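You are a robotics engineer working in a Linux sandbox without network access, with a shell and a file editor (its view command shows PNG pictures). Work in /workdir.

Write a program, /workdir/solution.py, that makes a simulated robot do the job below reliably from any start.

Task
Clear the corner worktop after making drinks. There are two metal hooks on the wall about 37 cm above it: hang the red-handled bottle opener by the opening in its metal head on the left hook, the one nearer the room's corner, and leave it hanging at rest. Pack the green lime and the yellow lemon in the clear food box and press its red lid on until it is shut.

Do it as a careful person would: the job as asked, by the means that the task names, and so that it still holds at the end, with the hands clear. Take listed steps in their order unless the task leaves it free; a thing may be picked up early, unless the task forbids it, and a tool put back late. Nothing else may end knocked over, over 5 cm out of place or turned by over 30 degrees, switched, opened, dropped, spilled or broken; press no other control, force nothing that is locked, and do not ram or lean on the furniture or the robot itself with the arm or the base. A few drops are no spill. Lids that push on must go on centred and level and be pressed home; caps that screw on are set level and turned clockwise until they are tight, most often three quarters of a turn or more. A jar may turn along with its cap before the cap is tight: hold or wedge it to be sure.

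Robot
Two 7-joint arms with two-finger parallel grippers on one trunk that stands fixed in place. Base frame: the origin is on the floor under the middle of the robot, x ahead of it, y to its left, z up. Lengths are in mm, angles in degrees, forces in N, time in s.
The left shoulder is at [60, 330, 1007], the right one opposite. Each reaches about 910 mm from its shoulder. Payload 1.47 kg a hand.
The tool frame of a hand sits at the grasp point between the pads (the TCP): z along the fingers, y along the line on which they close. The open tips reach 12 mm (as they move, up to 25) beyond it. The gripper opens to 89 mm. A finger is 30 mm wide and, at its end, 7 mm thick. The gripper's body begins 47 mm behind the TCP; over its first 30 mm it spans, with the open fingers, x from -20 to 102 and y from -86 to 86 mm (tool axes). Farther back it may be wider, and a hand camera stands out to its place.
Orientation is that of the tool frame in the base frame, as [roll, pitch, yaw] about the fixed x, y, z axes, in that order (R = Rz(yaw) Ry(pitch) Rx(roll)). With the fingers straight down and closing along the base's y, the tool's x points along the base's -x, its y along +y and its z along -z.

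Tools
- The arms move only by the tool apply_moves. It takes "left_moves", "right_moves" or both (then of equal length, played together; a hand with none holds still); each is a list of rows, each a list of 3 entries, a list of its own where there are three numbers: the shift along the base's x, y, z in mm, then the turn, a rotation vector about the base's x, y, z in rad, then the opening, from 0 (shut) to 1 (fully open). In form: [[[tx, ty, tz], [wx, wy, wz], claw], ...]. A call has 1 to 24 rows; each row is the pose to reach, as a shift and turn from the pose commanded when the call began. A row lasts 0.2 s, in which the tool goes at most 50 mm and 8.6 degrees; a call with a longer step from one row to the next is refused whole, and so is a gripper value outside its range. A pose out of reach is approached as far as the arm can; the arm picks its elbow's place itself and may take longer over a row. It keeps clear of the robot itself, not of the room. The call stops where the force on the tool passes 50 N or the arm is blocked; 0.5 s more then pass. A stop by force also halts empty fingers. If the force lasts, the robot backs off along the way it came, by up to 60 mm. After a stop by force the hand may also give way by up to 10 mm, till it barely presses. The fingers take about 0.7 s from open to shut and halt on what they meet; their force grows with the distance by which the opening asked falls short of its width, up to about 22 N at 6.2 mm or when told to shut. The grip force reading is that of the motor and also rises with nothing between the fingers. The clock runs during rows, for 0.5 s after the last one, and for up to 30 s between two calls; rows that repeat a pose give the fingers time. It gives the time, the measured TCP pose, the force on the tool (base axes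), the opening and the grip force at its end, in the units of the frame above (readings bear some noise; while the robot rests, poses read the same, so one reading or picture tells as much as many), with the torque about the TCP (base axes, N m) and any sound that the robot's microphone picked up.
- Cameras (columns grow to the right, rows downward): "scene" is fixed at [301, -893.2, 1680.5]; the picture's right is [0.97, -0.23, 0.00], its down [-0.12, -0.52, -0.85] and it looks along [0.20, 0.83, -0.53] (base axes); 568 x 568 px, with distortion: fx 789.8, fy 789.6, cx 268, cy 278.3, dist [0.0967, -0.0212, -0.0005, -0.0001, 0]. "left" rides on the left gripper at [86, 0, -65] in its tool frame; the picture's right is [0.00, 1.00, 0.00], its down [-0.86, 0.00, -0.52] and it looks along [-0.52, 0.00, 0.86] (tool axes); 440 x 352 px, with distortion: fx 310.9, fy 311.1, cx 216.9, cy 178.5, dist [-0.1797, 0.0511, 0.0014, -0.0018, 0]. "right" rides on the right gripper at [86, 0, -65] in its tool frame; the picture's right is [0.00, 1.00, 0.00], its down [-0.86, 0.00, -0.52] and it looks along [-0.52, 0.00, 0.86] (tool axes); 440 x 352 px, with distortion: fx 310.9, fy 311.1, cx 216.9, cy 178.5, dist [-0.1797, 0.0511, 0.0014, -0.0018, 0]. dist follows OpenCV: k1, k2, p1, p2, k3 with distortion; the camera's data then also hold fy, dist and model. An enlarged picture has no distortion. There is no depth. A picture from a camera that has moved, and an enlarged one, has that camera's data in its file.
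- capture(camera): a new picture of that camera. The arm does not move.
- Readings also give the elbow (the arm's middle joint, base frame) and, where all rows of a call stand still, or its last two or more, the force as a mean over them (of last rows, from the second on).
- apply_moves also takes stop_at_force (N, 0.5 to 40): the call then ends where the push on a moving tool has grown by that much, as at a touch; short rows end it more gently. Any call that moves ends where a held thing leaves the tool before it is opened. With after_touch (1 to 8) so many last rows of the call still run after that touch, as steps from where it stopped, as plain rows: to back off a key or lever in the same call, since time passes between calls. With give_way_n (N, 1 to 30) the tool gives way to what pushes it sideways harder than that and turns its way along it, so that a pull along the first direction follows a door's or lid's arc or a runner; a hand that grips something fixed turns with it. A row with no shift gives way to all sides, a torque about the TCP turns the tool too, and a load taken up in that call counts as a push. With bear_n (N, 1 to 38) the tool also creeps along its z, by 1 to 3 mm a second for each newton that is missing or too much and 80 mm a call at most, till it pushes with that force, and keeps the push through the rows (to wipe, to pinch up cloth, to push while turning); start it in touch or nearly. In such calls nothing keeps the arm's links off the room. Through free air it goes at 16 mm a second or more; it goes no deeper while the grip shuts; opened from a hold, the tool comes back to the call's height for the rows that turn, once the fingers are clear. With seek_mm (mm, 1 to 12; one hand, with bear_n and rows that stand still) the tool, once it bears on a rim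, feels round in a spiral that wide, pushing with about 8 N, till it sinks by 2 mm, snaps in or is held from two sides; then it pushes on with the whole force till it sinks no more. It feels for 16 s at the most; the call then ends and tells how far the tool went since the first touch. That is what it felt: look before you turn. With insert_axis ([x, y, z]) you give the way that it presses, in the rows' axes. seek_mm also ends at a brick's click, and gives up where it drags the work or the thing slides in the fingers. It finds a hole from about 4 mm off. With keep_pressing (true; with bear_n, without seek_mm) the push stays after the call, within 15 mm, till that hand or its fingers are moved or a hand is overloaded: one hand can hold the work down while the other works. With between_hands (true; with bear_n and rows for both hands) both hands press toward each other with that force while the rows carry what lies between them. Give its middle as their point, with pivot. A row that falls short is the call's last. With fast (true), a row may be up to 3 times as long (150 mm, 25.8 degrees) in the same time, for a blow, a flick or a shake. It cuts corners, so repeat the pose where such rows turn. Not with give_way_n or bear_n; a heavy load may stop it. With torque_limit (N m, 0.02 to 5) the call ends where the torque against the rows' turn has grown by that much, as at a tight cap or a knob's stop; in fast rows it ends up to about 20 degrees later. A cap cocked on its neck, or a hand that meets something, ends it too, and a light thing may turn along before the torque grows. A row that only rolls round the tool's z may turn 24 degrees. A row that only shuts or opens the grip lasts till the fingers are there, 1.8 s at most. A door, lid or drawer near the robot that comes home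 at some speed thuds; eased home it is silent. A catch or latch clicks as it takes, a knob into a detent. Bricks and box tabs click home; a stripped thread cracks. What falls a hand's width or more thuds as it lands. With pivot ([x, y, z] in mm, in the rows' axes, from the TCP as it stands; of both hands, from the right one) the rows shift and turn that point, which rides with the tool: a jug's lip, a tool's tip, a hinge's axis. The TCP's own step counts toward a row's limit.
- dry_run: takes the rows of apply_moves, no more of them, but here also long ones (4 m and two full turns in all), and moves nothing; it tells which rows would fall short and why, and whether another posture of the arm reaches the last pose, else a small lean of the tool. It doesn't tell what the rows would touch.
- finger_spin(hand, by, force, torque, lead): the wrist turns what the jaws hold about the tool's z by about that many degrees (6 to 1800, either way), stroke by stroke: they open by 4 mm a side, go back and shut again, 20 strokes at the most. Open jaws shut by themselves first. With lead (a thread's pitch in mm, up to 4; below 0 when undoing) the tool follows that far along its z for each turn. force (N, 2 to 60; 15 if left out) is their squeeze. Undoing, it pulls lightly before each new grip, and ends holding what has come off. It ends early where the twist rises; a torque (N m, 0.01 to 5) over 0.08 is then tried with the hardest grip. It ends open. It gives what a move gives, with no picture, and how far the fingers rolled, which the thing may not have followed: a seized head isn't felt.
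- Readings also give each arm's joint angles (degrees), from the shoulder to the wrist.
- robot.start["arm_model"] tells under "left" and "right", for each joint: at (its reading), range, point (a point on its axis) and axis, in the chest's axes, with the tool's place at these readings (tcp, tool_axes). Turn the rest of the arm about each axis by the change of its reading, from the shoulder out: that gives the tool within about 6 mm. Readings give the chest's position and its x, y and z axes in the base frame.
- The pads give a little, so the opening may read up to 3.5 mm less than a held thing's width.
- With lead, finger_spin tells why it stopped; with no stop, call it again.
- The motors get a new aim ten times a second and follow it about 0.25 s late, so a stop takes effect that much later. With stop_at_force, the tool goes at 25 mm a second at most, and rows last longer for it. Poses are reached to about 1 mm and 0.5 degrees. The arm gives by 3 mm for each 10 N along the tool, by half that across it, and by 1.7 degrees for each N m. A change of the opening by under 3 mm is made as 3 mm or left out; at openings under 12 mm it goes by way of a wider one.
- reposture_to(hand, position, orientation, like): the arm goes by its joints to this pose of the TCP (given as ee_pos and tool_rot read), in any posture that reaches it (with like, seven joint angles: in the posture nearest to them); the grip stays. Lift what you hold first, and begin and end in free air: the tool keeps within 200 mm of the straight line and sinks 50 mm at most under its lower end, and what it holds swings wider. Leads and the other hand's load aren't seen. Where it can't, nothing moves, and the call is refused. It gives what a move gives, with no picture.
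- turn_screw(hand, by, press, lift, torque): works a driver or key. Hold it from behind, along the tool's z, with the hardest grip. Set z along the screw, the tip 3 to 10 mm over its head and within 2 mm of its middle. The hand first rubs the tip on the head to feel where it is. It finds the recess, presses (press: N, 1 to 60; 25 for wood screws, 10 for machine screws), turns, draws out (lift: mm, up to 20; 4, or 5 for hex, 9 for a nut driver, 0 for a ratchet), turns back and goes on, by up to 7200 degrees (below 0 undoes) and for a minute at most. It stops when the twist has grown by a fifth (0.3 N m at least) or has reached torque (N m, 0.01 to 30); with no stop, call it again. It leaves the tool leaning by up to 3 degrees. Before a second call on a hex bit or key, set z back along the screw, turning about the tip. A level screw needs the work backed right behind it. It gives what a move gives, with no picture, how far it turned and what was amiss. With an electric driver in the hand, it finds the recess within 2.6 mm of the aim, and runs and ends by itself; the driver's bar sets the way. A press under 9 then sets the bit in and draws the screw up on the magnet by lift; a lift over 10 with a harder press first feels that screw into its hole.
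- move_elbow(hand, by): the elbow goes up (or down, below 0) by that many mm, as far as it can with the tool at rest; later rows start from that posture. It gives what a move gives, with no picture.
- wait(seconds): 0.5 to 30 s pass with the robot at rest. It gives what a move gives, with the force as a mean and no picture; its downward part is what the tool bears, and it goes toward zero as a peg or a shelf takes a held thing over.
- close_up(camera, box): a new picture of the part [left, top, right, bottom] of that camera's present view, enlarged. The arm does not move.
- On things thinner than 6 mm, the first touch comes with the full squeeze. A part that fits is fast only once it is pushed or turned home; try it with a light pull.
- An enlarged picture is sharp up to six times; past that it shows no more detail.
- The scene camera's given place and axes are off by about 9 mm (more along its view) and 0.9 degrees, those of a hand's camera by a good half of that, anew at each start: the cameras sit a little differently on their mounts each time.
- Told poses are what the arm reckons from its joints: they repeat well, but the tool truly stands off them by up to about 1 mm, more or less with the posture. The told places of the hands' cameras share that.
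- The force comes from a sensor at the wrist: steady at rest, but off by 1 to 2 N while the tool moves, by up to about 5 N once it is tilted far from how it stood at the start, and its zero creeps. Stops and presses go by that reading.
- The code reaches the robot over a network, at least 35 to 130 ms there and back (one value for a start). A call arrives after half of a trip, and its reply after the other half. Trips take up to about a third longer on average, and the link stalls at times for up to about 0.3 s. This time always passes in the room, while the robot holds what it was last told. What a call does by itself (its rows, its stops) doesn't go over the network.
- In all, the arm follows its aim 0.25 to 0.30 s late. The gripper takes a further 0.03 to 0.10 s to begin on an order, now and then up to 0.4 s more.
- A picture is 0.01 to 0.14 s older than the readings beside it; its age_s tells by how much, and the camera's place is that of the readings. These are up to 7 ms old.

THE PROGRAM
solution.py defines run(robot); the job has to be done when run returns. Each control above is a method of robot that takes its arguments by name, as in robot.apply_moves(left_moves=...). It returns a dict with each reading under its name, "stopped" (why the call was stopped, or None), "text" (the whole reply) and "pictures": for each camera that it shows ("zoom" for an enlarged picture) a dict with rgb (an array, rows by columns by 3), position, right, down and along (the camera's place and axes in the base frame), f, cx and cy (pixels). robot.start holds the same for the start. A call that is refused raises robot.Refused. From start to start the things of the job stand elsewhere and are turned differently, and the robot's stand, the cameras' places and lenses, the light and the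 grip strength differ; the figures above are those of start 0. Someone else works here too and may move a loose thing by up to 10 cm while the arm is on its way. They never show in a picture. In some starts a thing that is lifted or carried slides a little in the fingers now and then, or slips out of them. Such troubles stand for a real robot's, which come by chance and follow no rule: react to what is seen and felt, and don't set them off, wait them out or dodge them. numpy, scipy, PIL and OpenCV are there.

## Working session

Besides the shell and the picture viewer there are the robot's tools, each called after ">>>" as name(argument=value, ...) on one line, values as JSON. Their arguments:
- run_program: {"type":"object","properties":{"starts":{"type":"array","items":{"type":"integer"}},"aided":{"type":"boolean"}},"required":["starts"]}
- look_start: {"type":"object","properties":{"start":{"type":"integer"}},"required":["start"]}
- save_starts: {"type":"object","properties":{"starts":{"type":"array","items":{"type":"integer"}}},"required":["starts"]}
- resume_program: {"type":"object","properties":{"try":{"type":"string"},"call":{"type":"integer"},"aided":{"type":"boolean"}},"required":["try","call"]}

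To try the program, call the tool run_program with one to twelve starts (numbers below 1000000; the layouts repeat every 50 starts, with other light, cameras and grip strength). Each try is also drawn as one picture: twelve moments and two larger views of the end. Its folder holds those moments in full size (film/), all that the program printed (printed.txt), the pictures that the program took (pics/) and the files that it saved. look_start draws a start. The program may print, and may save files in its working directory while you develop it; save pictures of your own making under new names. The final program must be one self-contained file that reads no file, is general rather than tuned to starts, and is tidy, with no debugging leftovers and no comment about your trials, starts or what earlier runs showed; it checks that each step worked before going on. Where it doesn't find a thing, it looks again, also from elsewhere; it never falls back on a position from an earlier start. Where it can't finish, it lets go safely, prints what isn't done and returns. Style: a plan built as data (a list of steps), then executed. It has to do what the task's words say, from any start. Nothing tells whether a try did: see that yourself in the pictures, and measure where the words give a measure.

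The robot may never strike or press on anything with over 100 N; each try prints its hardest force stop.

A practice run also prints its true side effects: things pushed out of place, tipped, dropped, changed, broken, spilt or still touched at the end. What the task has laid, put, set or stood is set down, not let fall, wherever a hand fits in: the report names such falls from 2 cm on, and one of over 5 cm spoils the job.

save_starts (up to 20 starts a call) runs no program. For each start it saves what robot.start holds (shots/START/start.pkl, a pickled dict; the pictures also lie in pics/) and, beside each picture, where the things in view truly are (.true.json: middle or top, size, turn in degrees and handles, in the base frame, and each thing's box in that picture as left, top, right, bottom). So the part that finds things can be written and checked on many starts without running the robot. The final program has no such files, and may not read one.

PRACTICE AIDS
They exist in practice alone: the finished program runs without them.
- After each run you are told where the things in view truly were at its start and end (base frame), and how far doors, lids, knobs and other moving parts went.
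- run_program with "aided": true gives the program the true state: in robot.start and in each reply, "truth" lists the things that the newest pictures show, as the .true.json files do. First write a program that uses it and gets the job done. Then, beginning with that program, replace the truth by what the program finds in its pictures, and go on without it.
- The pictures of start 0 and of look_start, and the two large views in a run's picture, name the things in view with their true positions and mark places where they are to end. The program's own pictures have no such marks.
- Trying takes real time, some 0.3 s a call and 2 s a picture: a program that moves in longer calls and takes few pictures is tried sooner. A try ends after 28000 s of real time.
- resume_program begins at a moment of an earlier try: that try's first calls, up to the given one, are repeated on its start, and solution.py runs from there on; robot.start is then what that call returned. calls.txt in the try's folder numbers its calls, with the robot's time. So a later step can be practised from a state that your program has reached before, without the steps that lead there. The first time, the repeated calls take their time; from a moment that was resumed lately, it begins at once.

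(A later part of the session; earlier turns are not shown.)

```bash
cd /workdir && cat src/30_plan* src/40_drive*
```

```text
# ---------------------------------------------------------------- motion planning

LINK_MARGIN = 8.0
GOOD_POSTURE = 0.5      # the cost of a posture so good that no better one is looked for


class Space:
    """The free space of one arm, with a given opening and load, while the other arm rests."""

    def __init__(self, arm, opening, load):
        self.kin, self.shunned, self.room = arm.kin, arm.shunned, arm.cell.room
        self.other_arm = arm.other.balls(arm.other.rest)
        self.tall = [(thing, pose) for thing, pose in arm.cell.poses.items()
                     if pose.outer(thing.parts[0].cloud)[:, 2].max() > WORKTOP_HEIGHT + CLUTTER_HEIGHT + 5]
        self.tool = np.vstack([hand_balls(opening), load])
        self.loaded = len(load) > 0
        links = arm.kin.ball_link
        self.margin = np.concatenate([np.where(links > 0, LINK_MARGIN, -50), np.zeros(len(self.tool))])
        rank = np.concatenate([links, np.full(len(self.tool), 7)])
        bulky = np.concatenate([arm.kin.balls, self.tool])[:, 3] > 8
        self.pairs = np.nonzero((rank[:, None] - rank[None] >= 3) & bulky[:, None])
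        self.moving = (rank >= 2) & bulky

    def obstacle_distance(self, points):
        local = self.room.inner(points)
        return np.minimum.reduce([furniture_distance(local), box_distance(local, *CLUTTER)]
                                 + [thing.distance(pose.inner(points)) for thing, pose in self.tall])

    def tool_clearance(self, poses):
        points = np.array([pose.outer(self.tool[:, :3]) for pose in poses])
        return (self.obstacle_distance(points) - self.tool[:, 3]).min()

    def clearances(self, q):
        """For postures (n, 7): the room left round the links, and round the tool."""
        centres, radii = self.kin.body(q, self.tool)
        d = self.obstacle_distance(centres) - radii - self.margin
        c, r = centres[:, self.moving], radii[self.moving]
        stand = np.minimum.reduce([box_distance(c, *box) for box in ROBOT_STAND]) - r
        o = self.other_arm[:, :3]
        square = (c ** 2).sum(axis=2)[..., None] + (o ** 2).sum(axis=1) - 2 * c @ o.T
        other = (np.sqrt(np.maximum(square, 0)) - self.other_arm[:, 3]).min(axis=2) - r - 20
        i, j = self.pairs
        own = np.linalg.norm(centres[:, i] - centres[:, j], axis=2) - radii[i] - radii[j]
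        n = len(self.kin.balls)
        body = np.minimum.reduce([d[:, :n].min(axis=1), stand.min(axis=1), other.min(axis=1), own.min(axis=1) - 8])
        if self.loaded:
            d[:, -1] = np.minimum(d[:, -1], self.room.inner(centres[:, -1])[:, 0] + WORKTOP_DEPTH - 30)
        for posture in self.shunned:
            body = np.minimum(body, 300 * (np.linalg.norm(q - posture, axis=1) - 0.2))
        return body, d[:, n:].min(axis=1)

    def clearance(self, q):
        return np.minimum(*self.clearances(q))

    def follow(self, q, poses, near):
        """Carry postures straight through the poses: where they end, and what each way costs."""
        room, agility = self.clearances(q)[0], self.kin.agility(q)
        for a, b in zip(poses, poses[1:]):
            for pose in a.steps(b, 30, 0.15):
                q, reached = self.kin.track(q, pose)
                usable = reached & (self.kin.slack(q) > np.radians(5))
                room = np.minimum(room, np.where(usable, self.clearances(q)[0], -FAR))
                agility = np.minimum(agility, self.kin.agility(q))
                if room.max() < 0:
                    return q, np.full(len(q), np.inf)
        return q, np.where((room > 0) & (agility > 0.035), self.posture_cost(q, room, agility, near), np.inf)

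    def straight_cost(self, q, poses):
        """What it costs to go from a posture through the poses in straight lines."""
        start = self.kin.pose(q)
        ends = min(self.tool_clearance([start]), self.tool_clearance(poses[:1]))
        if self.tool_clearance(start.steps(poses[0], 20, 0.1)) < min(ends - 3, 10):
            return np.inf
        return self.follow(q[None], [start] + poses, q)[1][0]

    def best_posture(self, poses, near):
        """The best posture at the first pose from which the others follow in straight lines: (cost, posture)."""
        q = self.kin.postures(poses[-1])
        if not len(q) or self.tool_clearance(poses[:1]) < 3:
            return np.inf, None
        room = self.clearances(q)[0]
        cost = np.where(room > 0, self.posture_cost(q, room, self.kin.agility(q), near), np.inf)
        q, cost = self.follow(q[np.argsort(cost)[:16]], poses[::-1], near)
        return cost.min(), q[cost.argmin()]

    def best_way(self, ways, near, limit=np.inf):
        """Of ways given as (cost, poses), the one that suits the arm best: (cost, poses, first posture)."""
        best = (limit, None, None)
        for cost, poses in sorted(ways, key=lambda way: way[0]):
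            if cost + GOOD_POSTURE >= best[0]:
                break
            more, q = self.best_posture(poses, near)
            if cost + more < best[0]:
                best = (cost + more, poses, q)
        return best

    def posture_cost(self, q, room, agility, near):
        return (3 * np.maximum(1 - room / 45, 0) ** 2 + 3 * np.maximum(1 - agility / 0.2, 0) ** 2
                + np.maximum(1 - self.kin.slack(q) / 0.45, 0) ** 2
                + 0.08 * np.abs(q - near) @ [1, 1, 1, 1, 1, 1, 0.5] + 0.5 * self.kin.swivel(q) ** 2
                + np.maximum(np.abs(q[:, [0, 2, 4, 5]]) - [1.6, 1.4, 1.5, 2.1], 0).sum(axis=1))

    def route(self, start, goal, rng):
        """A list of postures from start to goal with free straight joint moves between them, or None."""
        ends = np.array([start, goal])
        end_room = self.clearance(ends)
        for margin, tries in ((30, 150), (15, 400), (5, 800)):
            def free(a, b):
                q = np.linspace(a, b, int(np.abs(b - a).max() / 0.035) + 2)
                away = np.linalg.norm(q[:, None] - ends, axis=2)
                need = np.minimum(margin, (end_room - 1.5 + 25 * away).min(axis=1))
                return all((self.clearance(q[part]) >= need[part]).all() for part in (np.s_[::-5], np.s_[:]))

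            path = [start, goal] if free(start, goal) else self.grow_trees(start, goal, free, tries, rng)
            if path:
                return self.straighten(path, free, rng)
        return None

    def grow_trees(self, start, goal, free, tries, rng):
        trees = [[[start]], [[goal]]]

        def reach(tree, target, limit):
            branch = min(tree, key=lambda nodes: np.linalg.norm(nodes[-1] - target))
            gap = target - branch[-1]
            node = branch[-1] + gap * min(1, limit / max(np.linalg.norm(gap), 1e-9))
            if free(branch[-1], node):
                tree.append(branch + [node])
                return tree[-1]

        for k in range(tries):
            sample = start + rng.random() * (goal - start) + rng.normal(size=7) * rng.uniform(0.1, 0.9)
            grown = reach(trees[k % 2], np.clip(sample, self.kin.low + 0.1, self.kin.high - 0.1), 0.6)
            joined = grown and reach(trees[1 - k % 2], grown[-1], np.inf)
            if joined:
                path = grown + joined[-2::-1]
                return path[::-1] if k % 2 else path
            if grown:
                reach(trees[1 - k % 2], grown[-1], 0.6)
        return None

    @staticmethod
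    def straighten(path, free, rng):
        for _ in range(30 if len(path) > 2 else 0):
            i, j = np.sort(rng.choice(len(path) - 1, 2, replace=False))
            a, b = (path[k] + rng.random() * (path[k + 1] - path[k]) for k in (i, j))
            if free(a, b):
                path = path[:i + 1] + [a, b] + path[j + 1:]
        lean = [path[0]]
        while len(path) > 1:
            j = next(j for j in range(len(path) - 1, 0, -1) if j == 1 or free(path[0], path[j]))
            path = path[j:]
            lean.append(path[0])
        return lean



# ---------------------------------------------------------------- moving the arms

HOP = np.radians([14, 14, 14, 14, 14, 14, 22])
NO_LOAD = np.zeros((0, 4))
DETOUR = 1.5            # what a way by the joints costs more than a straight one


class Arm:
    """One arm with its hand: readings, planned joint moves and straight tool moves."""

    def __init__(self, cell, side):
        self.cell, self.side = cell, side
        self.kin = Kinematics(cell.robot.start, side)
        self.mount = CAMERA_MOUNT
        self.rest = self.q
        self.shunned = []           # postures that the arm would not take
        self.aim = self.width       # the opening last asked for
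        self.held = None            # the thing in the hand,
        self.in_hand = None         # and its pose in the tool frame

    def read(self, name):
        return np.array(self.cell.readings[f"{self.side}_{name}"], float)

    @property
    def pose(self):
        return Pose(self.read("ee_pos"), Rotation.from_euler("xyz", self.read("tool_rot"), degrees=True).as_matrix())

    @property
    def q(self):
        return np.radians(self.read("joint angles"))

    @property
    def width(self):
        return float(self.read("width"))

    @property
    def resting(self):
        return np.abs(self.q - self.rest).max() < 0.2

    @property
    def other(self):
        return self.cell.arms[SIDES[self.side == "left"]]

    def balls(self, q):
        centres, radii = self.kin.body(q[None], hand_balls(self.width))
        return np.column_stack([centres[0], radii])

    def space(self):
        return Space(self, self.width, moved(self.in_hand, self.held.balls) if self.held else NO_LOAD)

    def call(self, name, **arguments):
        """Call the robot and see that the load is still there. Gives the reason if the call was stopped."""
        stopped = self.cell.call(name, **arguments)["stopped"]
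        if self.held and (self.width < self.held.width / 2 or "left the tool" in (stopped or "")):
            thing, self.held = self.held, None
            self.cell.lose(thing, self.pose @ self.in_hand)
            raise Setback(f"the {thing.name} slipped out of the hand")
        return stopped

    def rows(self, poses, **options):
        claw, here = float(np.clip(self.aim / FULL_OPENING, 0, 1)), self.pose
        moves = [[(pose.p - here.p).round(2).tolist(), turn_vector(pose.R @ here.R.T).round(5).tolist(), claw]
                 for pose in poses]
        return self.call("apply_moves", **{f"{self.side}_moves": moves}, **options)

    def grip(self, opening):
        self.aim = opening
        self.rows([self.pose] * 3)

    def glide(self, goal, step=20.0, force=None):
        """Go straight to the goal, by that many mm a row. With a force, a touch ends it; tells if one did."""
        options = {"stop_at_force": force} if force else {}
        while True:
            before, poses = self.pose, self.pose.steps(goal, step, 0.08)
            stopped = self.rows(poses[:24], **options)
            if stopped and "as was asked" not in stopped:
                raise Setback(f"the {self.side} hand was stopped: {stopped}")
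            if stopped or len(poses) <= 24 and np.all(np.less(self.pose.gap(goal), (5, 0.1))):
                return bool(stopped)
            if np.all(np.less(self.pose.gap(before), (3, 0.05))):
                raise Setback(f"the {self.side} hand does not reach that far")

    def feel(self, goal, force, step=3.0):
        """Go slowly toward the goal till a touch lasts. Tells how many mm were left to go."""
        for _ in range(5):
            before = self.pose
            if not self.glide(goal, step, force) or before.gap(self.pose)[0] < 1:
                break
        return self.pose.gap(goal)[0]

    def retreat(self, poses):
        """Back out through the poses, with or without the load."""
        try:
            for pose in poses:
                self.glide(pose, 10)
        except Setback:
            self.glide(poses[-1], 10)
            raise

    def hop(self, q):
        """Move the joints to a posture nearby. Tells whether the arm took that posture."""
        goal = self.kin.pose(q)
        yaw = goal.yaw
        rest = about(2, -yaw) @ goal.R
        angles = np.degrees([np.arctan2(-rest[1, 2], rest[1, 1]), np.arctan2(-rest[2, 0], rest[0, 0]), yaw])
        try:
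            stopped = self.call("reposture_to", hand=self.side, position=goal.p.tolist(),
                                orientation=angles.tolist(), like=np.degrees(q).tolist())
        except self.cell.robot.Refused:
            return False
        if stopped:
            raise Setback(f"the {self.side} arm was stopped on its way: {stopped}")
        return np.linalg.norm(self.balls(self.q)[9:, :3] - self.balls(q)[9:, :3], axis=1).max() < 35

    def travel(self, goal):
        """Go to a posture by a planned way through free air. Tells whether the arm got there."""
        for _ in range(4):
            path = self.space().route(self.q, goal, self.cell.rng)
            if path is None:
                return False
            stops = []
            for a, b in zip(path, path[1:]):
                stops += list(np.linspace(a, b, int((np.abs(b - a) / HOP).max()) + 2)[1:])
            missed = next((q for q in stops if not self.hop(q)), None)
            if missed is None:
                return True
            if np.linalg.norm(missed - self.q) > 0.25:
                self.shunned.append(missed)
            if np.linalg.norm(missed - goal) < 0.25:
                return False
        return False

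    def withdraw(self):
        if not self.resting and not self.travel(self.rest):
            raise Setback(f"the {self.side} arm finds no way back to its rest")

    def move(self, ways):
        """Go to the start of the best of some ways, given as (cost, poses), straight if that is free.

        Gives that way's poses, which the arm can then follow in straight lines.
        """
        self.other.withdraw()
        for _ in range(4):
            space = self.space()
            cheap = sorted(ways, key=lambda way: way[0])[:8]
            cost, poses = min(((cost + space.straight_cost(self.q, poses), poses) for cost, poses in cheap),
                              key=lambda way: way[0], default=(np.inf, None))
            _, round_about, posture = space.best_way(ways, self.q, cost - DETOUR)
            if round_about:
                if self.travel(posture):
                    return round_about
            elif cost < np.inf:
                for pose in self.pose.steps(poses[0], 150, 0.7):
                    if space.straight_cost(self.q, poses) == np.inf:
                        break
                    self.glide(pose)
                else:
                    return poses
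        raise Setback(f"the {self.side} arm finds no free way")
```

```bash
cd /workdir && cat src/50_vision* src/55_shapes*
```

```text
# ---------------------------------------------------------------- pictures and outline fitting

FAINT_EDGE = 8.0
MOUNT_SPREAD = np.array([4, 4, 7, 0.006, 0.006, 0.006])


class Picture:
    """A picture of a hand's camera, with the pose and the opening of the hand that took it."""

    def __init__(self, data, arm):
        self.arm, self.tool, self.opening = arm, arm.pose, arm.read("width")
        self.rgb = cv2.GaussianBlur(np.float32(data["rgb"]), (0, 0), 0.7)
        self.focal = np.array([data["f"], data.get("fy", data["f"])])
        self.middle = np.array([data["cx"], data["cy"]])
        self.dist = np.array(data.get("dist", np.zeros(5)), float)
        self.hidden = np.zeros(self.rgb.shape[:2], np.uint8)
        self.hide(finger_parts(self.opening) + knuckle_parts(self.opening), self.tool)

    @property
    def camera(self):
        return self.tool @ self.arm.mount

    def hide(self, parts, pose, margin=4):
        """Mark the place of something that stands in front."""
        for part in parts:
            uv = np.int32(np.clip(self.pixels(self.outline(pose.outer(part.cloud))[0]), -FAR, FAR))
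            if len(uv) > 2:
                cv2.fillPoly(self.hidden, [uv], 1)
                cv2.polylines(self.hidden, [uv], True, 1, 2 * margin + 1)

    def pixels(self, points, camera=None):
        local = (camera or self.camera).inner(points)
        flat = local[..., :2] / np.maximum(local[..., 2:], 1e-3)
        r2 = np.minimum((flat ** 2).sum(axis=-1, keepdims=True), 2)
        k1, k2, p1, p2, k3 = self.dist
        skew = 2 * np.clip(flat, -2, 2) @ [[p2], [p1]]
        return self.middle + self.focal * (flat * (1 + r2 * (k1 + r2 * (k2 + r2 * k3)) + skew) + r2 * [p2, p1])

    def scale(self, point):
        """Pixels for each mm at a point."""
        return self.focal[0] / max(np.linalg.norm(point - self.camera.p), 60)

    def shows(self, uv, border=2, hidden_too=False):
        high = np.array(self.hidden.shape[::-1]) - 1
        inside = ((uv >= border) & (uv <= high - border)).all(axis=-1)
        u, v = np.moveaxis(np.clip(uv, 0, high).astype(int), -1, 0)
        return inside & (hidden_too | (self.hidden[v, u] == 0))

    def colours(self, uv):
        uv = np.float32(np.clip(uv, -FAR, FAR))
        return cv2.remap(self.rgb, uv, None, cv2.INTER_LINEAR, borderMode=cv2.BORDER_REPLICATE)

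    def outline(self, cloud, spacing=4.0):
        """Points along the outline of a convex cloud, and the outline's direction at each."""
        local = self.camera.inner(cloud)
        ahead = local[:, 2] > 20 + 0.3 * np.linalg.norm(local[:, :2], axis=1)
        if ahead.sum() < 3:
            return np.zeros((2, 0, 3))
        cloud, depth = cloud[ahead], local[ahead, 2]
        flat = self.focal * local[ahead, :2] / depth[:, None]
        a = cv2.convexHull(np.float32(flat), returnPoints=False).ravel()
        b = np.roll(a, -1)
        way = np.append(0, np.cumsum(np.linalg.norm(flat[b] - flat[a], axis=1)))
        count = min(int(way[-1] / spacing) + 8, 600)
        place = np.interp(np.arange(count) * way[-1] / count, way, np.arange(len(way)))
        k = place.astype(int)
        near, far = (1 - place + k) / depth[a[k]], (place - k) / depth[b[k]]
        side = cloud[b[k]] - cloud[a[k]]
        return cloud[a[k]] + side * (far / (near + far))[:, None], unit(side)

    def edges(self, points, directions, part, reach, hidden_too):
        """Look across an outline for the place where the part's colour ends.

        Gives the points that are in view, their outward normals, the edges found and how far each is trusted.
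        """
        uv = self.pixels(points)
        seen = self.shows(uv, 3, hidden_too)
        points, uv = points[seen], uv[seen]
        if not len(uv):
            return points, uv, uv, np.zeros(0)
        normals = unit(self.pixels(points + 0.1 * directions[seen]) - uv)[:, ::-1] * [1, -1]
        steps = np.arange(-np.ceil(reach) - 3, np.ceil(reach) + 3.1, 0.5)
        probes = uv[:, None] + steps[:, None] * normals[:, None]
        colours = self.colours(probes)
        profile, tint = colours @ part.look.mix, part.look.tint(colours)
        fall = (profile[:, 3:-7] + profile[:, 4:-6] - profile[:, 6:-4] - profile[:, 7:-3]) / 2
        steps = steps[6:-6]
        trust = (fall[:, 1:-1] >= fall[:, :-2]) & (fall[:, 1:-1] > fall[:, 2:]) & self.shows(probes[:, 6:-6], 1, hidden_too)
        trust = trust * ramp(np.maximum(tint[:, :-12], tint[:, 3:-9]) - tint[:, 12:], 0.05, 0.25)
        k = (trust * np.sqrt(np.maximum(fall[:, 1:-1], 0)) / (1 + (steps / reach) ** 2)).argmax(axis=1)
        rows = np.arange(len(k))
        before, strength, after = fall[rows, k], fall[rows, k + 1], fall[rows, k + 2]
        shift = steps[k] + 0.25 * np.clip((after - before) / np.maximum(2 * strength - before - after, 1e-6), -1, 1)
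        usual = max(np.percentile(strength, 70), FAINT_EDGE)
        return points, normals, uv + shift[:, None] * normals, trust[rows, k] * ramp(strength / usual, 0.15, 0.45)


@dataclass
class Look:
    """A colour: a linear mix of red, green and blue to place its edges, and a tint that is high only inside it."""
    mix: np.ndarray
    tint: Callable


@dataclass
class Part:
    """A convex piece of a thing."""
    cloud: np.ndarray
    look: Look


class Edges:
    """The edges that a picture shows along the outline of a shape at a given pose."""

    def __init__(self, picture, parts, pose, reach, hidden_too=False):
        self.picture, found, self.length = picture, [], 0
        outlines = [picture.outline(pose.outer(part.cloud)) for part in parts]
        contours = [np.float32(picture.pixels(points)) for points, _ in outlines]
        for part, (points, directions), own in zip(parts, outlines, contours):
            free = np.ones(len(points), bool)
            for contour in contours:
                if contour is not own and len(contour):
                    free &= np.array([cv2.pointPolygonTest(contour, uv, True) < -0.5 for uv in own.tolist()], bool)
            self.length += free.sum()
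            found.append(picture.edges(points[free], directions[free], part, reach, hidden_too))
        points, self.normals, self.edges, self.weights = (np.concatenate(column) for column in zip(*found))
        self.points = pose.inner(points)

    def keep(self, which):
        self.points, self.normals, self.edges, self.weights = (
            column[which] for column in (self.points, self.normals, self.edges, self.weights))

    def misses(self, pose, camera=None):
        return ((self.picture.pixels(pose.outer(self.points), camera) - self.edges) * self.normals).sum(axis=1)


def nudged(pose, change):
    """The pose after a shift and a turn vector, both in its own axes."""
    return pose @ Pose(change[:3], turn(change[3:]))


def settle(misses, weights, change, spread, scale):
    """Improve the change of some parameters, each with its expected spread, till the misses are least."""
    steps = np.diag(np.asarray(spread, float))[np.nonzero(spread)]
    for _ in range(2):
        r = misses(change)
        J = np.column_stack([(misses(change + 1e-3 * step) - r) / 1e-3 for step in steps])
        so_far, move = steps @ change / (steps ** 2).sum(axis=1), np.zeros(len(steps))
        for _ in range(4):
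            JW = J.T * weights / (1 + ((r + J @ move) / scale) ** 2) ** 2
            move = -np.linalg.solve(JW @ J + np.eye(len(steps)), JW @ r + so_far)
        change = change + move @ steps
    return change


def support(misses, weights, tolerance):
    return float(np.mean(weights / (1 + (misses / tolerance) ** 4)))


@dataclass
class Fit:
    pose: Pose
    support: float = 0.0    # the share of the outline in view that lies on an edge
    seen: float = 0.0       # the share of the outline that is in view

    @property
    def merit(self):
        return self.support * min(self.seen / 0.6, 1) ** 0.5


def fit(pictures, parts, guess, spread, reach=12.0, roughness=0.5):
    """Move a shape from a guessed pose, off by up to reach mm, till its outline lies on the edges shown."""
    change = np.zeros(6)
    scales = np.array([picture.scale(guess.p) for picture in pictures])
    for within in np.geomspace(reach, 1.5 * roughness, 5):
        reaches = np.clip(within * scales, 2, 50)
        edges = [Edges(picture, parts, nudged(guess, change), r) for picture, r in zip(pictures, reaches)]
        weights, counts = np.concatenate([e.weights for e in edges]), [len(e.weights) for e in edges]
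        if weights.sum() < 5:
            return Fit(guess)

        def misses(c):
            pose = nudged(guess, c)
            return np.concatenate([e.misses(pose) for e in edges])

        tolerance = np.repeat(1 + roughness * scales, counts)
        change = settle(misses, weights / tolerance ** 2, change, spread, 0.7 * np.repeat(reaches, counts))
    return Fit(nudged(guess, change), support(misses(change), weights, tolerance),
               max(len(e.weights) / max(e.length, 1) for e in edges))


# ---------------------------------------------------------------- colours and shapes

def channels(rgb):
    return np.moveaxis(rgb, -1, 0)


def redness(rgb):
    r, g, b = channels(rgb)
    return ramp((r - np.maximum(g, b) - 0.7 * np.abs(g - b)) / (r + 15), 0.08, 0.25)


def glare(rgb):
    return ramp(rgb[..., 1], 235, 250)


def yellowness(rgb):
    r, g, b = channels(rgb)
    return np.maximum(ramp((g - b) / (r + 15), 0.12, 0.3) * ramp(r / (g + 1), 0.9, 0.98), glare(rgb))


def greenness(rgb):
    r, g, b = channels(rgb)
    return np.maximum(ramp((g - b) / (g + 15), 0.15, 0.35) * ramp(r / (g + 1), 1.02, 0.94), glare(rgb))


def paleness(rgb):
    return 0.8 * np.log(np.maximum(2 * rgb.min(axis=-1) - rgb.max(axis=-1), 0) + 25)


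def darkness(rgb):
    return -1.5 * np.log(rgb[..., 2] + 15)


GREY = np.ones(3) / 3
RED = Look(np.array([1, -0.5, -0.5]), redness)
YELLOW = Look(np.array([0.6, 0.4, -0.6]), yellowness)
GREEN = Look(np.array([0.2, 0.8, -1]), greenness)
PALE = Look(GREY, paleness)
DARK = Look(-GREY, darkness)


def slab(*sections):
    """Points round rectangles with round corners, each given as (z, half length, half width, radius)."""
    arc = np.linspace(0, np.pi / 2, 7)
    return np.array([(i * (a - r + r * np.cos(t)), j * (b - r + r * np.sin(t)), z)
                     for z, a, b, r in sections for i in (-1, 1) for j in (-1, 1) for t in arc])


def lathe(*sections):
    """Points round circles about the x axis, each given as (x, radius)."""
    return np.array([(x, r * np.cos(t), r * np.sin(t)) for x, r in sections for t in np.arange(24) * np.pi / 12])


def finger_parts(opening):
    """The pad, the plate and the rib of each finger, in the tool frame."""
    layers = ((0, 1.2, 15.1, -0.3, 4.3), (1.2, 6, 16.75, 0, 3.85), (6, 12.8, 9, 9.65, 3.1))
    places = [Pose(np.array([0, s * opening / 2, tip_reach(opening) - 20]), np.array([X, s * Z, Y])) for s in (-1, 1)]
    return [Part(place.outer(slab((inner, half, 20, radius), (outer, half, 20, radius)) - back * Y), DARK)
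            for place in places for inner, outer, half, back, radius in layers]


def knuckle_parts(opening):
    block = slab((-30, 14, 14, 3), (0, 14, 6, 3))
    return [Part(block + [0, s * (opening / 2 + 11), tip_reach(opening) - 32], DARK) for s in (-1, 1)]


def spindle(*sections):
    """Balls along the x axis, each given as (x, radius)."""
    return np.array([(x, 0, 0, radius) for x, radius in sections], float)


def tub_distance(points):
    """Distance to the walls and the floor of the food box, from inside or outside."""
    x, y, z = np.moveaxis(np.abs(points), -1, 0)
    corner = np.stack([x - 55, y - 19.2], axis=-1)
    outward = np.linalg.norm(np.maximum(corner, 0), axis=-1) + np.minimum(corner.max(axis=-1), 0)
    height = points[..., 2]
    inner = np.interp(height, (-27, 30), (16.5, 20.2))
    wall = np.maximum(inner - outward, outward - inner - 5)
    return np.where(height > 30, np.hypot(np.maximum(wall, 0), z - 30), wall)


@dataclass(eq=False)
class Thing:
    """Something to be found: its shape about its middle, with x along its length."""
    name: str
    parts: list
    half: tuple             # half its length, width and height
    roughness: float        # how far its outline may differ from the model's
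    rim_height: float = 0   # where, above its middle, its outline is widest
    width: float = 0        # how wide it is where it is gripped
    two_ended: bool = False
    tilt: float = 0         # by how much its front end is raised when it lies
    balls: np.ndarray = None
    solid: Callable = None  # the distance to it, where the balls are too coarse

    def distance(self, points):
        return self.solid(points) if self.solid else ball_distance(self.balls, points)

    def lying(self, pose):
        return Pose(pose.p, about(2, pose.yaw) @ about(1, -self.tilt))


OPENER = Thing("bottle opener", [
    Part(lathe((-69.5, 5.7), (-61, 10.1), (-41, 11.5), (-10, 9.8), (18, 7.9)), RED),
    Part(np.vstack([slab((-1.5, 17.5, 19.7, 11), (1.5, 17.5, 19.7, 11)) + 52 * X, lathe((28, 4))]), PALE),
], (70, 20, 11.5), 1.2, width=21.5, two_ended=True,
    balls=np.vstack([chain((-59, 0, 0), (13, 0, 0), 11, 7), chain((42, -10, 0), (60, -10, 0), 10, 2),
                     chain((42, 10, 0), (60, 10, 0), 10, 2)]))
LIME = Thing("lime", [
    Part(lathe(*((s * x, r) for s in (-1, 1) for x, r in (
        (29.7, 3), (28.2, 7.5), (26, 11.2), (21, 16.4), (17, 19.1), (13, 21), (8.5, 22.5), (3, 23.3)))), GREEN),
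], (30, 24, 23), 1.5, width=46, balls=spindle((-12, 17.5), (-6, 22), (0, 23.5), (6, 22), (12, 17.5)))
LEMON = Thing("lemon", [
    Part(lathe((-44, 2), (-37, 11.5), (-30, 19), (-25, 22.4), (-20, 25), (-14, 26.9), (-8, 28), (0, 28.6), (8, 28.2),
               (16, 26.9), (21, 25.3), (26, 23), (30, 20.2), (33, 17), (36.5, 12), (39.5, 5)), YELLOW),
], (42, 29, 28), 1.9, width=55.5, two_ended=True,
    balls=spindle((-35, 7), (-20, 18), (-10, 25.5), (0, 28.5), (8, 27.5), (16, 23.5)))
BOX = Thing("food box", [
    Part(slab((26.1, 80.35, 44.75, 25.5), (30.1, 80.35, 44.75, 25.5)), PALE),
    Part(slab((-28.8, 71, 34.3, 18.5), (26.1, 76, 40.5, 21)), PALE),
], (81, 45, 30), 0.5, 28, balls=chain((-40, 0, 0), (40, 0, 0), 45, 3), solid=tub_distance)
LID = Thing("lid", [
    Part(slab((-8.9, 83.9, 48.4, 29.3), (6.2, 83.9, 48.4, 29.3), (8, 82.7, 47.2, 28.1), (8.8, 79.8, 44.3, 25.2)), RED),
    Part(slab((-18.1, 1.2, 24.6, 0.5), (2.5, 1.2, 24.6, 0.5)) + 83.2 * X, RED),     # its tab, on which it lies
], (85, 49, 13.5), 0.9, width=12, two_ended=True, tilt=0.058,
    balls=np.vstack([chain((-68, y, 0), (68, y, 0), 10, 5) for y in (-39, 39)]
                    + [chain((x, -20, z), (x, 20, z), 10, 2) for x, z in ((-76, 0), (76, -8))]),
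    solid=partial(box_distance, low=(-84, -48.5, -9), high=(84, 48.5, 9)))
PLATE = Thing("hook", [Part(slab((0, 43.45, 25.8, 0.1), (0.6, 43.45, 25.8, 0.1)), DARK)], (43, 26, 0), 0.4)
THINGS = (BOX, LID, OPENER, LIME, LEMON)
FRUIT = (LIME, LEMON)
```

```bash
cd /workdir && cat src/60_find* src/65_cell*
```

```text
# ---------------------------------------------------------------- finding things

MAP_STEP = 3.0
WORKTOP_AREA = ((-WORKTOP_DEPTH - 40, -900), (0, 0))
HOOK_AREA = ((60, 330), (660, 520))
# How far a guessed pose may be off, along and about the thing's own axes.
LOOSE = (15, 15, 8, 0.2, 0.2, 0.3)
ON_WALL = (20, 20, 8, 0, 0, 0)


def measure_mount(picture):
    """Where the camera sits on the hand, told by the outline of the fingers before a light wall."""
    def tip_edges(change, reach):
        picture.arm.mount = nudged(CAMERA_MOUNT, change)
        found = Edges(picture, finger_parts(picture.opening), picture.tool, reach, hidden_too=True)
        found.keep(found.points[:, 2] > tip_reach(picture.opening) - 22)
        return found

    def camera(change):
        return picture.tool @ nudged(CAMERA_MOUNT, change)

    def contrast(change):
        uv = picture.pixels(picture.tool.outer(edges.points), camera(change))
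        inside, outside = picture.colours(np.array([uv - 4 * edges.normals, uv + 4 * edges.normals])) @ GREY
        return np.mean((outside - inside) / (outside + inside + 10))

    def misses(change):
        return edges.misses(picture.tool, camera(change))

    edges = tip_edges(np.zeros(6), 2)
    best = max(np.mgrid[-16:17:2, -16:17:2, -28:29:4, :1, :1, :1].reshape(6, -1).T.astype(float), key=contrast)
    for reach in (6, 4, 2, 2):
        edges = tip_edges(best, reach)
        best = settle(misses, edges.weights, best, MOUNT_SPREAD, 0.6 * reach)
    return Fit(nudged(CAMERA_MOUNT, best), support(misses(best), edges.weights, 1.5), 1)


def plane_view(picture, plane, area, step):
    """The picture drawn onto a part of a plane: the points in the plane's frame, their colours, which are seen."""
    (x0, y0), (x1, y1) = area
    grid = np.mgrid[x0:x1:step, y0:y1:step, :1].transpose(1, 2, 3, 0)[:, :, 0]
    uv = picture.pixels(plane.outer(grid))
    return grid, picture.colours(uv), picture.shows(uv)


def fit_room(pictures, guess, reach):
    """Fit the dark worktop's outline: the tops of the upstands and the front edge."""
    back, side = np.linspace(-750, 0, 26), np.linspace(-WORKTOP_DEPTH, BACK_WALL, 20)
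    cloud = ([(BACK_WALL, y, UPSTAND_HEIGHT) for y in back] + [(x, 0, UPSTAND_HEIGHT) for x in side]
             + [(-WORKTOP_DEPTH, y, 0) for y in back])
    return fit(pictures, [Part(np.array(cloud), DARK)], guess, (30, 30, 0, 0, 0, 0.05), reach, 2.0)


def find_room(pictures):
    """Find the corner as two straight edges, square to each other, from the dark worktop to the light walls."""
    places, slopes = [], []
    for picture in pictures:
        plane = Pose((WORKTOP_HEIGHT + UPSTAND_HEIGHT) * Z)
        grid, colours, seen = plane_view(picture, plane, ((0, -900), (1400, 900)), 5.0)
        slope = np.stack(np.gradient(cv2.GaussianBlur(-darkness(colours), (0, 0), 1.0)), axis=-1)
        steep = ndimage.binary_erosion(seen, iterations=4) & (np.linalg.norm(slope, axis=-1) > 0.15)
        places.append(grid[steep][:, :2])
        slopes.append(slope[steep])
    places, slopes = np.vstack(places), np.vstack(slopes)

    def wall(angle, nearest, farthest):
        normal = heading(angle)[:2]
        weights = (slopes @ normal) * (unit(slopes) @ normal > 0.95)
        votes, bins = np.histogram(places @ normal, np.arange(nearest, farthest, 5.0), weights=weights)
        votes = ndimage.gaussian_filter1d(votes, 1.5)
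        return votes.max(), bins[votes.argmax()] + 2.5

    found = []
    for yaw in np.radians(np.arange(-75, 76)):
        (back, x), (side, y) = wall(yaw, WORKTOP_DEPTH + 100, 1300), wall(yaw + np.pi / 2, 100, 1100)
        found.append((back * side, yaw, about(2, yaw) @ [x - BACK_WALL, y, WORKTOP_HEIGHT]))
    _, yaw, corner = max(found, key=lambda entry: entry[0])
    return fit_room(pictures, level(corner, yaw), 25)


@cache
def stencil(thing, yaw):
    """A filter that answers with the contrast between a band inside the thing's outline and one outside it."""
    size = int((thing.half[0] + 30) / MAP_STEP)
    corners = (thing.parts[0].cloud @ about(2, yaw).T)[:, 1::-1] / MAP_STEP + size
    inside = cv2.fillConvexPoly(np.zeros((2 * size + 1,) * 2), cv2.convexHull(np.int32(16 * corners)), 1, shift=4) > 0
    inner = inside & ~ndimage.binary_erosion(inside, iterations=4)
    outer = ndimage.binary_dilation(inside, iterations=4) & ~inside
    return np.float32(inner / inner.sum() - outer / outer.sum())


def patches(picture, thing, plane, area, yaws, count):
    """Poses on a plane where the picture shows patches of the thing's size and colour, the best first."""
    plane = plane @ Pose(thing.rim_height * Z)
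    grid, colours, seen = plane_view(picture, plane, area, MAP_STEP)
    if seen.sum() < 100:
        return []
    tint = thing.parts[0].look.tint(colours)
    tint = np.float32(np.clip(tint - np.percentile(tint[seen], 35), 0, 1) * seen)
    scores = np.array([cv2.filter2D(tint, -1, stencil(thing, yaw), borderType=cv2.BORDER_CONSTANT) for yaw in yaws])
    found = []
    while len(found) < count and scores.max() > 0.15:
        k, i, j = np.unravel_index(scores.argmax(), scores.shape)
        found.append(plane @ level(grid[i, j] - thing.rim_height * Z, yaws[k]))
        alike = np.abs(wrap(yaws - yaws[k], np.pi)) < 0.6
        scores[alike[:, None, None] & (np.linalg.norm(grid - grid[i, j], axis=-1) < thing.half[1])] = 0
    return found


def either_way(thing, pose):
    """The pose, and if the thing's ends differ, the one in which its main part lies the other way round."""
    middle = Pose(thing.parts[0].cloud[:, 0].mean() * X)
    return [pose @ middle @ level(np.zeros(3), yaw) @ middle.inverse() for yaw in (0, np.pi)[:1 + thing.two_ended]]


def best_fit(pictures, thing, guesses, spread, reach):
    fits = [fit(pictures, thing.parts, guess, spread, reach, thing.roughness) for guess in guesses]
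    return max(fits, key=lambda found: found.merit, default=Fit(Pose(np.zeros(3))))


def flat_fit(pictures, thing, guesses, reach):
    """The best fit of a thing that lies flat. The opener may be rolled on its round handle, which is not noted."""
    guesses = [thing.lying(pose) for guess in guesses for pose in either_way(thing, guess)]
    found = best_fit(pictures, thing, guesses, (20, 20, 0.7, 0.3 * (thing is OPENER), 0, 0.4), reach)
    return Fit(thing.lying(found.pose), found.support, found.seen)


def search(picture, thing, room):
    """The best fit of a thing that lies flat anywhere on the worktop."""
    guesses = patches(picture, thing, room @ Pose(thing.half[2] * Z), WORKTOP_AREA, np.arange(18) * np.pi / 18, 3)
    return flat_fit([picture], thing, guesses, 15)


def tint_at(picture, thing, points):
    """How much of the thing's colour the picture shows at some points; a little where it does not show them."""
    uv = picture.pixels(points)
    return np.where(picture.shows(uv), thing.parts[0].look.tint(picture.colours(uv)), 0.3)


def coloured_places(pictures, thing, room):
    """Points over the worktop at which all the pictures show the thing's colour."""
    (x0, y0), (x1, y1) = WORKTOP_AREA
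    points = room.outer(np.mgrid[x0:x1:6, y0:y1:6, 10:95:10].reshape(3, -1, 9).transpose(1, 2, 0))
    return points[np.min([tint_at(picture, thing, points) for picture in pictures], axis=0) > 0.7]


def search_aloft(pictures, thing, room, rng):
    """The best fit of a thing that may lean or lie on another: random poses are bred till they cover its colour."""
    places = coloured_places(pictures, thing, room)
    if not len(places):
        return Fit(room)
    cloud = thing.parts[0].cloud
    middle, rays = cloud[:, 0].mean() * X, np.array([heading(angle) for angle in np.arange(16) * np.pi / 8])
    ends = (cloud - middle)[((cloud - middle) @ (rays / np.ptp(cloud, axis=0)).T).argmax(axis=0)] * [1, 1, 0]
    probes = middle + np.vstack([ends - 5 * rays, 0.4 * ends[::2], ends + 7 * rays])
    signs = np.repeat([1 / 24, -1 / 16], [24, 16])

    def poses(genes):
        lean = genes[:, 4:] * [thing is LID, 1]
        R = about(2, genes[:, 3]) @ turn(np.column_stack([lean, np.zeros(len(lean))]))
        return genes[:, :3] - R @ middle, R

    spread = np.array([12, 12, 8, 0.25, 0.25, 0.25])
    genes = np.column_stack([rng.choice(places, 12000), rng.uniform(0, np.pi, 12000), rng.normal(0, 0.45, (12000, 2))])
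    families = np.arange(12000) % 6
    for shrink in (1, 0.7, 0.5, 0.3, 0.2):
        p, R = poses(genes)
        points = p[:, None] + probes @ R.transpose(0, 2, 1)
        score = sum(tint_at(picture, thing, points) @ signs for picture in pictures)
        score -= 0.02 * np.maximum(WORKTOP_HEIGHT - points[:, :16, 2].min(axis=1), 0)
        best = np.array([np.argsort(np.where(families == k, -score, np.inf))[:12] for k in range(6)])
        p, R, parents = p[best[:, 0]], R[best[:, 0]], np.repeat(best.ravel(), 40)
        genes, families = genes[parents] + shrink * spread * rng.normal(size=(len(parents), 6)), families[parents]
    return best_fit(pictures, thing, [pose for guess in map(Pose, p, R) for pose in either_way(thing, guess)], LOOSE, 10)


def find_hooks(picture, room):
    """The hooks' plates from the corner outward, with their z axes out of the wall and their y axes up."""
    wall = room @ Pose(BACK_WALL * X, np.column_stack([-Y, Z, -X]))
    fits = [fit([picture], PLATE.parts, guess, ON_WALL, 12, PLATE.roughness)
            for guess in patches(picture, PLATE, wall, HOOK_AREA, np.zeros(1), 4)]
    return sorted((f.pose for f in fits if f.merit > 0.5), key=lambda pose: wall.inner(pose.p)[0])


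# ---------------------------------------------------------------- what the robot knows

SURE = 0.55             # the merit of a fit that is believed
BOX_FLOOR = 4.0
# How far each thing may have shifted and turned in the hand, along and about its own axes.
HELD = {OPENER: (6, 1, 3, 0.15, 0.12, 0.05), LID: (5, 1, 1.5, 0.05, 0.1, 0.02),
        LIME: (3, 1.5, 3, 0, 0.1, 0.2), LEMON: (3, 1, 3, 0, 0.1, 0.1)}
LOOKOUTS = [(-270, -200), (-270, -520), (-400, -350), (-130, -130), (-130, -450), (-430, -130), (-400, -700)]


def views(targets, directions, distances):
    """Ways to poses from which the camera sees a target in the part of its picture that the fingers leave free."""
    aim = (CAMERA_MOUNT @ Pose(np.zeros(3), turn(0.12 * X))).inverse()
    return [(0, [Pose(target - distance * unit(direction), axes(direction, np.cross(direction, Z + 0.01 * X))
                      @ about(2, roll)) @ aim])
            for target, direction, distance, roll in product(targets, directions, distances, np.arange(12) * np.pi / 6)]


def lies_flat(thing, pose):
    return abs(pose.p[2] - WORKTOP_HEIGHT - thing.half[2]) < 6 and pose.R[2, 2] > 0.995


class Cell:
    """The robot, and what it has found out about its surroundings."""

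    def __init__(self, robot):
        self.robot, self.readings = robot, dict(robot.start)
        self.rng = np.random.default_rng(0)
        self.arms = {side: Arm(self, side) for side in SIDES}
        self.overviews = [Picture(robot.start["pictures"][side], self.arms[side]) for side in SIDES]
        self.room = None
        self.hook = None        # the middle of the hook's plate, with the room's axes
        self.poses = {}         # where each thing was last seen
        self.missing = {}       # where things were last that have to be searched for
        self.box_home = None    # where the box stood before it was dragged
        self.shut = False       # whether the lid has snapped shut and not popped open since

    def call(self, name, **arguments):
        reply = getattr(self.robot, name)(**arguments)
        self.readings.update(reply)
        heard = reply.get("heard") or ""
        if "snap" in heard or "pop" in heard:
            self.shut = heard.rfind("snap") > heard.rfind("pop")
        return reply

    def lose(self, thing, pose):
        self.poses.pop(thing, None)
        self.missing[thing] = pose

    def in_box(self, point):
        return BOX in self.poses and bool((np.abs(self.poses[BOX].inner(point)) < (70, 35, 25)).all())

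    def laid(self, thing, pose):
        """The pose in which a thing lies flat at this place."""
        floor = WORKTOP_HEIGHT + BOX_FLOOR * (thing not in (BOX, LID) and self.in_box(pose.p))
        return thing.lying(level([*pose.p[:2], floor + thing.half[2]], pose.yaw))

    def clearances(self, balls, ignore=()):
        """The room between balls and the walls, and between them and the loose things."""
        points, radii = balls[..., :3], balls[..., 3]
        walls = furniture_distance(self.room.inner(points) + 6 * Z) - radii
        loose = [thing.distance(pose.inner(points)) - radii for thing, pose in self.poses.items() if thing not in ignore]
        return walls.min(), np.min(loose, initial=FAR)

    def look(self, arm):
        """Take a picture, and measure in it how the load sits in the hand."""
        arm.call("wait", seconds=0.5)
        picture = Picture(self.call("capture", camera=arm.side)["pictures"][arm.side], arm)
        if thing := arm.held:
            found = max((fit([picture], thing.parts, arm.pose @ arm.in_hand, HELD[thing], reach, thing.roughness)
                         for reach in (4, 9, 16)), key=lambda f: f.support)
            if found.support > 0.4:
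                arm.in_hand = arm.pose.inverse() @ found.pose
            elif thing not in FRUIT:
                raise Setback(f"the {thing.name} does not sit in the hand as it should")
            picture.hide(thing.parts, arm.pose @ arm.in_hand)
        return picture

    def spot(self, picture, thing, least=SURE):
        """Look for a thing in a picture and note where it is. Tells whether it was seen."""
        last = self.poses.get(thing)
        if last and not lies_flat(thing, last):
            found = fit([picture], thing.parts, last, np.divide(LOOSE, 4), 8, thing.roughness)
        else:
            guesses = filter(None, [last, search(picture, thing, self.room).pose])
            found = flat_fit([picture], thing, [self.laid(thing, guess) for guess in guesses], 8)
        if found.merit < least:
            return False
        self.poses[thing] = found.pose
        if last and thing not in (OPENER, LID) and found.pose.R[:, 0] @ last.R[:, 0] < 0:
            self.poses[thing] = found.pose @ level(np.zeros(3), np.pi)
        return True

    def survey(self, picture, but):
        """Note anew where the things lie that a picture happens to show."""
        for thing, pose in list(self.poses.items()):
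            if thing is not but and lies_flat(thing, pose):
                self.spot(picture, thing, 0.75)

    def look_from(self, ways_for, target):
        """Take a picture with the arm that is at work or else the nearer one, whichever gets to one of its ways."""
        arms = sorted(self.arms.values(), key=lambda arm: (arm.resting, np.linalg.norm(arm.kin.shoulder - target)))
        for arm in arms:
            try:
                arm.move(ways_for(arm))
                if arm.width < 60:
                    arm.grip(70)
                return self.look(arm)
            except Setback:
                if arm is arms[-1]:
                    raise

    def look_down(self, target, distances=(330, 400), unlike=None):
        """Take a picture of a place on the worktop, if need be from another side than an earlier one."""
        def ways_for(arm):
            outward = unit((target - arm.kin.shoulder) * [1, 1, 0])
            slants = [(0.3, 0), (0.7, 0)] + [(0, 0), (0.6, -1.1), (0.6, 1.1)] * bool(unlike)
            directions = [unit(slope * about(2, swing) @ outward - Z) for slope, swing in slants]
            return views([target], [d for d in directions if not unlike or d @ unit(target - unlike.camera.p) < 0.91],
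                         distances)

        return self.look_from(ways_for, target)

    def inspect(self, thing, place):
        """Look at a place from two sides, and note the thing if it is there, be it flat or leaning."""
        first = self.look_down(place, (260, 330))
        pictures = [first, self.look_down(place, (260, 330), first)]
        guesses = [self.laid(thing, search(picture, thing, self.room).pose) for picture in pictures]
        found = flat_fit(pictures, thing, guesses, 8)
        if thing is not BOX and found.merit < 0.9:
            aloft = search_aloft(pictures, thing, self.room, self.rng)
            found = aloft if aloft.merit > found.merit + 0.12 else found
        if found.merit > SURE:
            self.poses[thing] = found.pose

    def find(self, thing):
        """Unless it is known where a thing is, look for it: first where it last was, then all over the worktop."""
        targets = [self.room.outer([x, y, 20]) for x, y in LOOKOUTS]
        if thing in self.missing:
            x, y, _ = self.room.inner(self.missing[thing].p)
            targets.insert(0, self.room.outer([min(x, -100), min(y, -100), 20]))
        while thing not in self.poses:
            if not targets:
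                raise Setback(f"the {thing.name} is nowhere to be seen")
            picture = self.look_down(targets.pop(0))
            self.survey(picture, thing)
            found = search(picture, thing, self.room)
            if found.merit > 0.9:
                self.spot(picture, thing)
            elif found.merit > 0.2:
                self.inspect(thing, found.pose.p)
```

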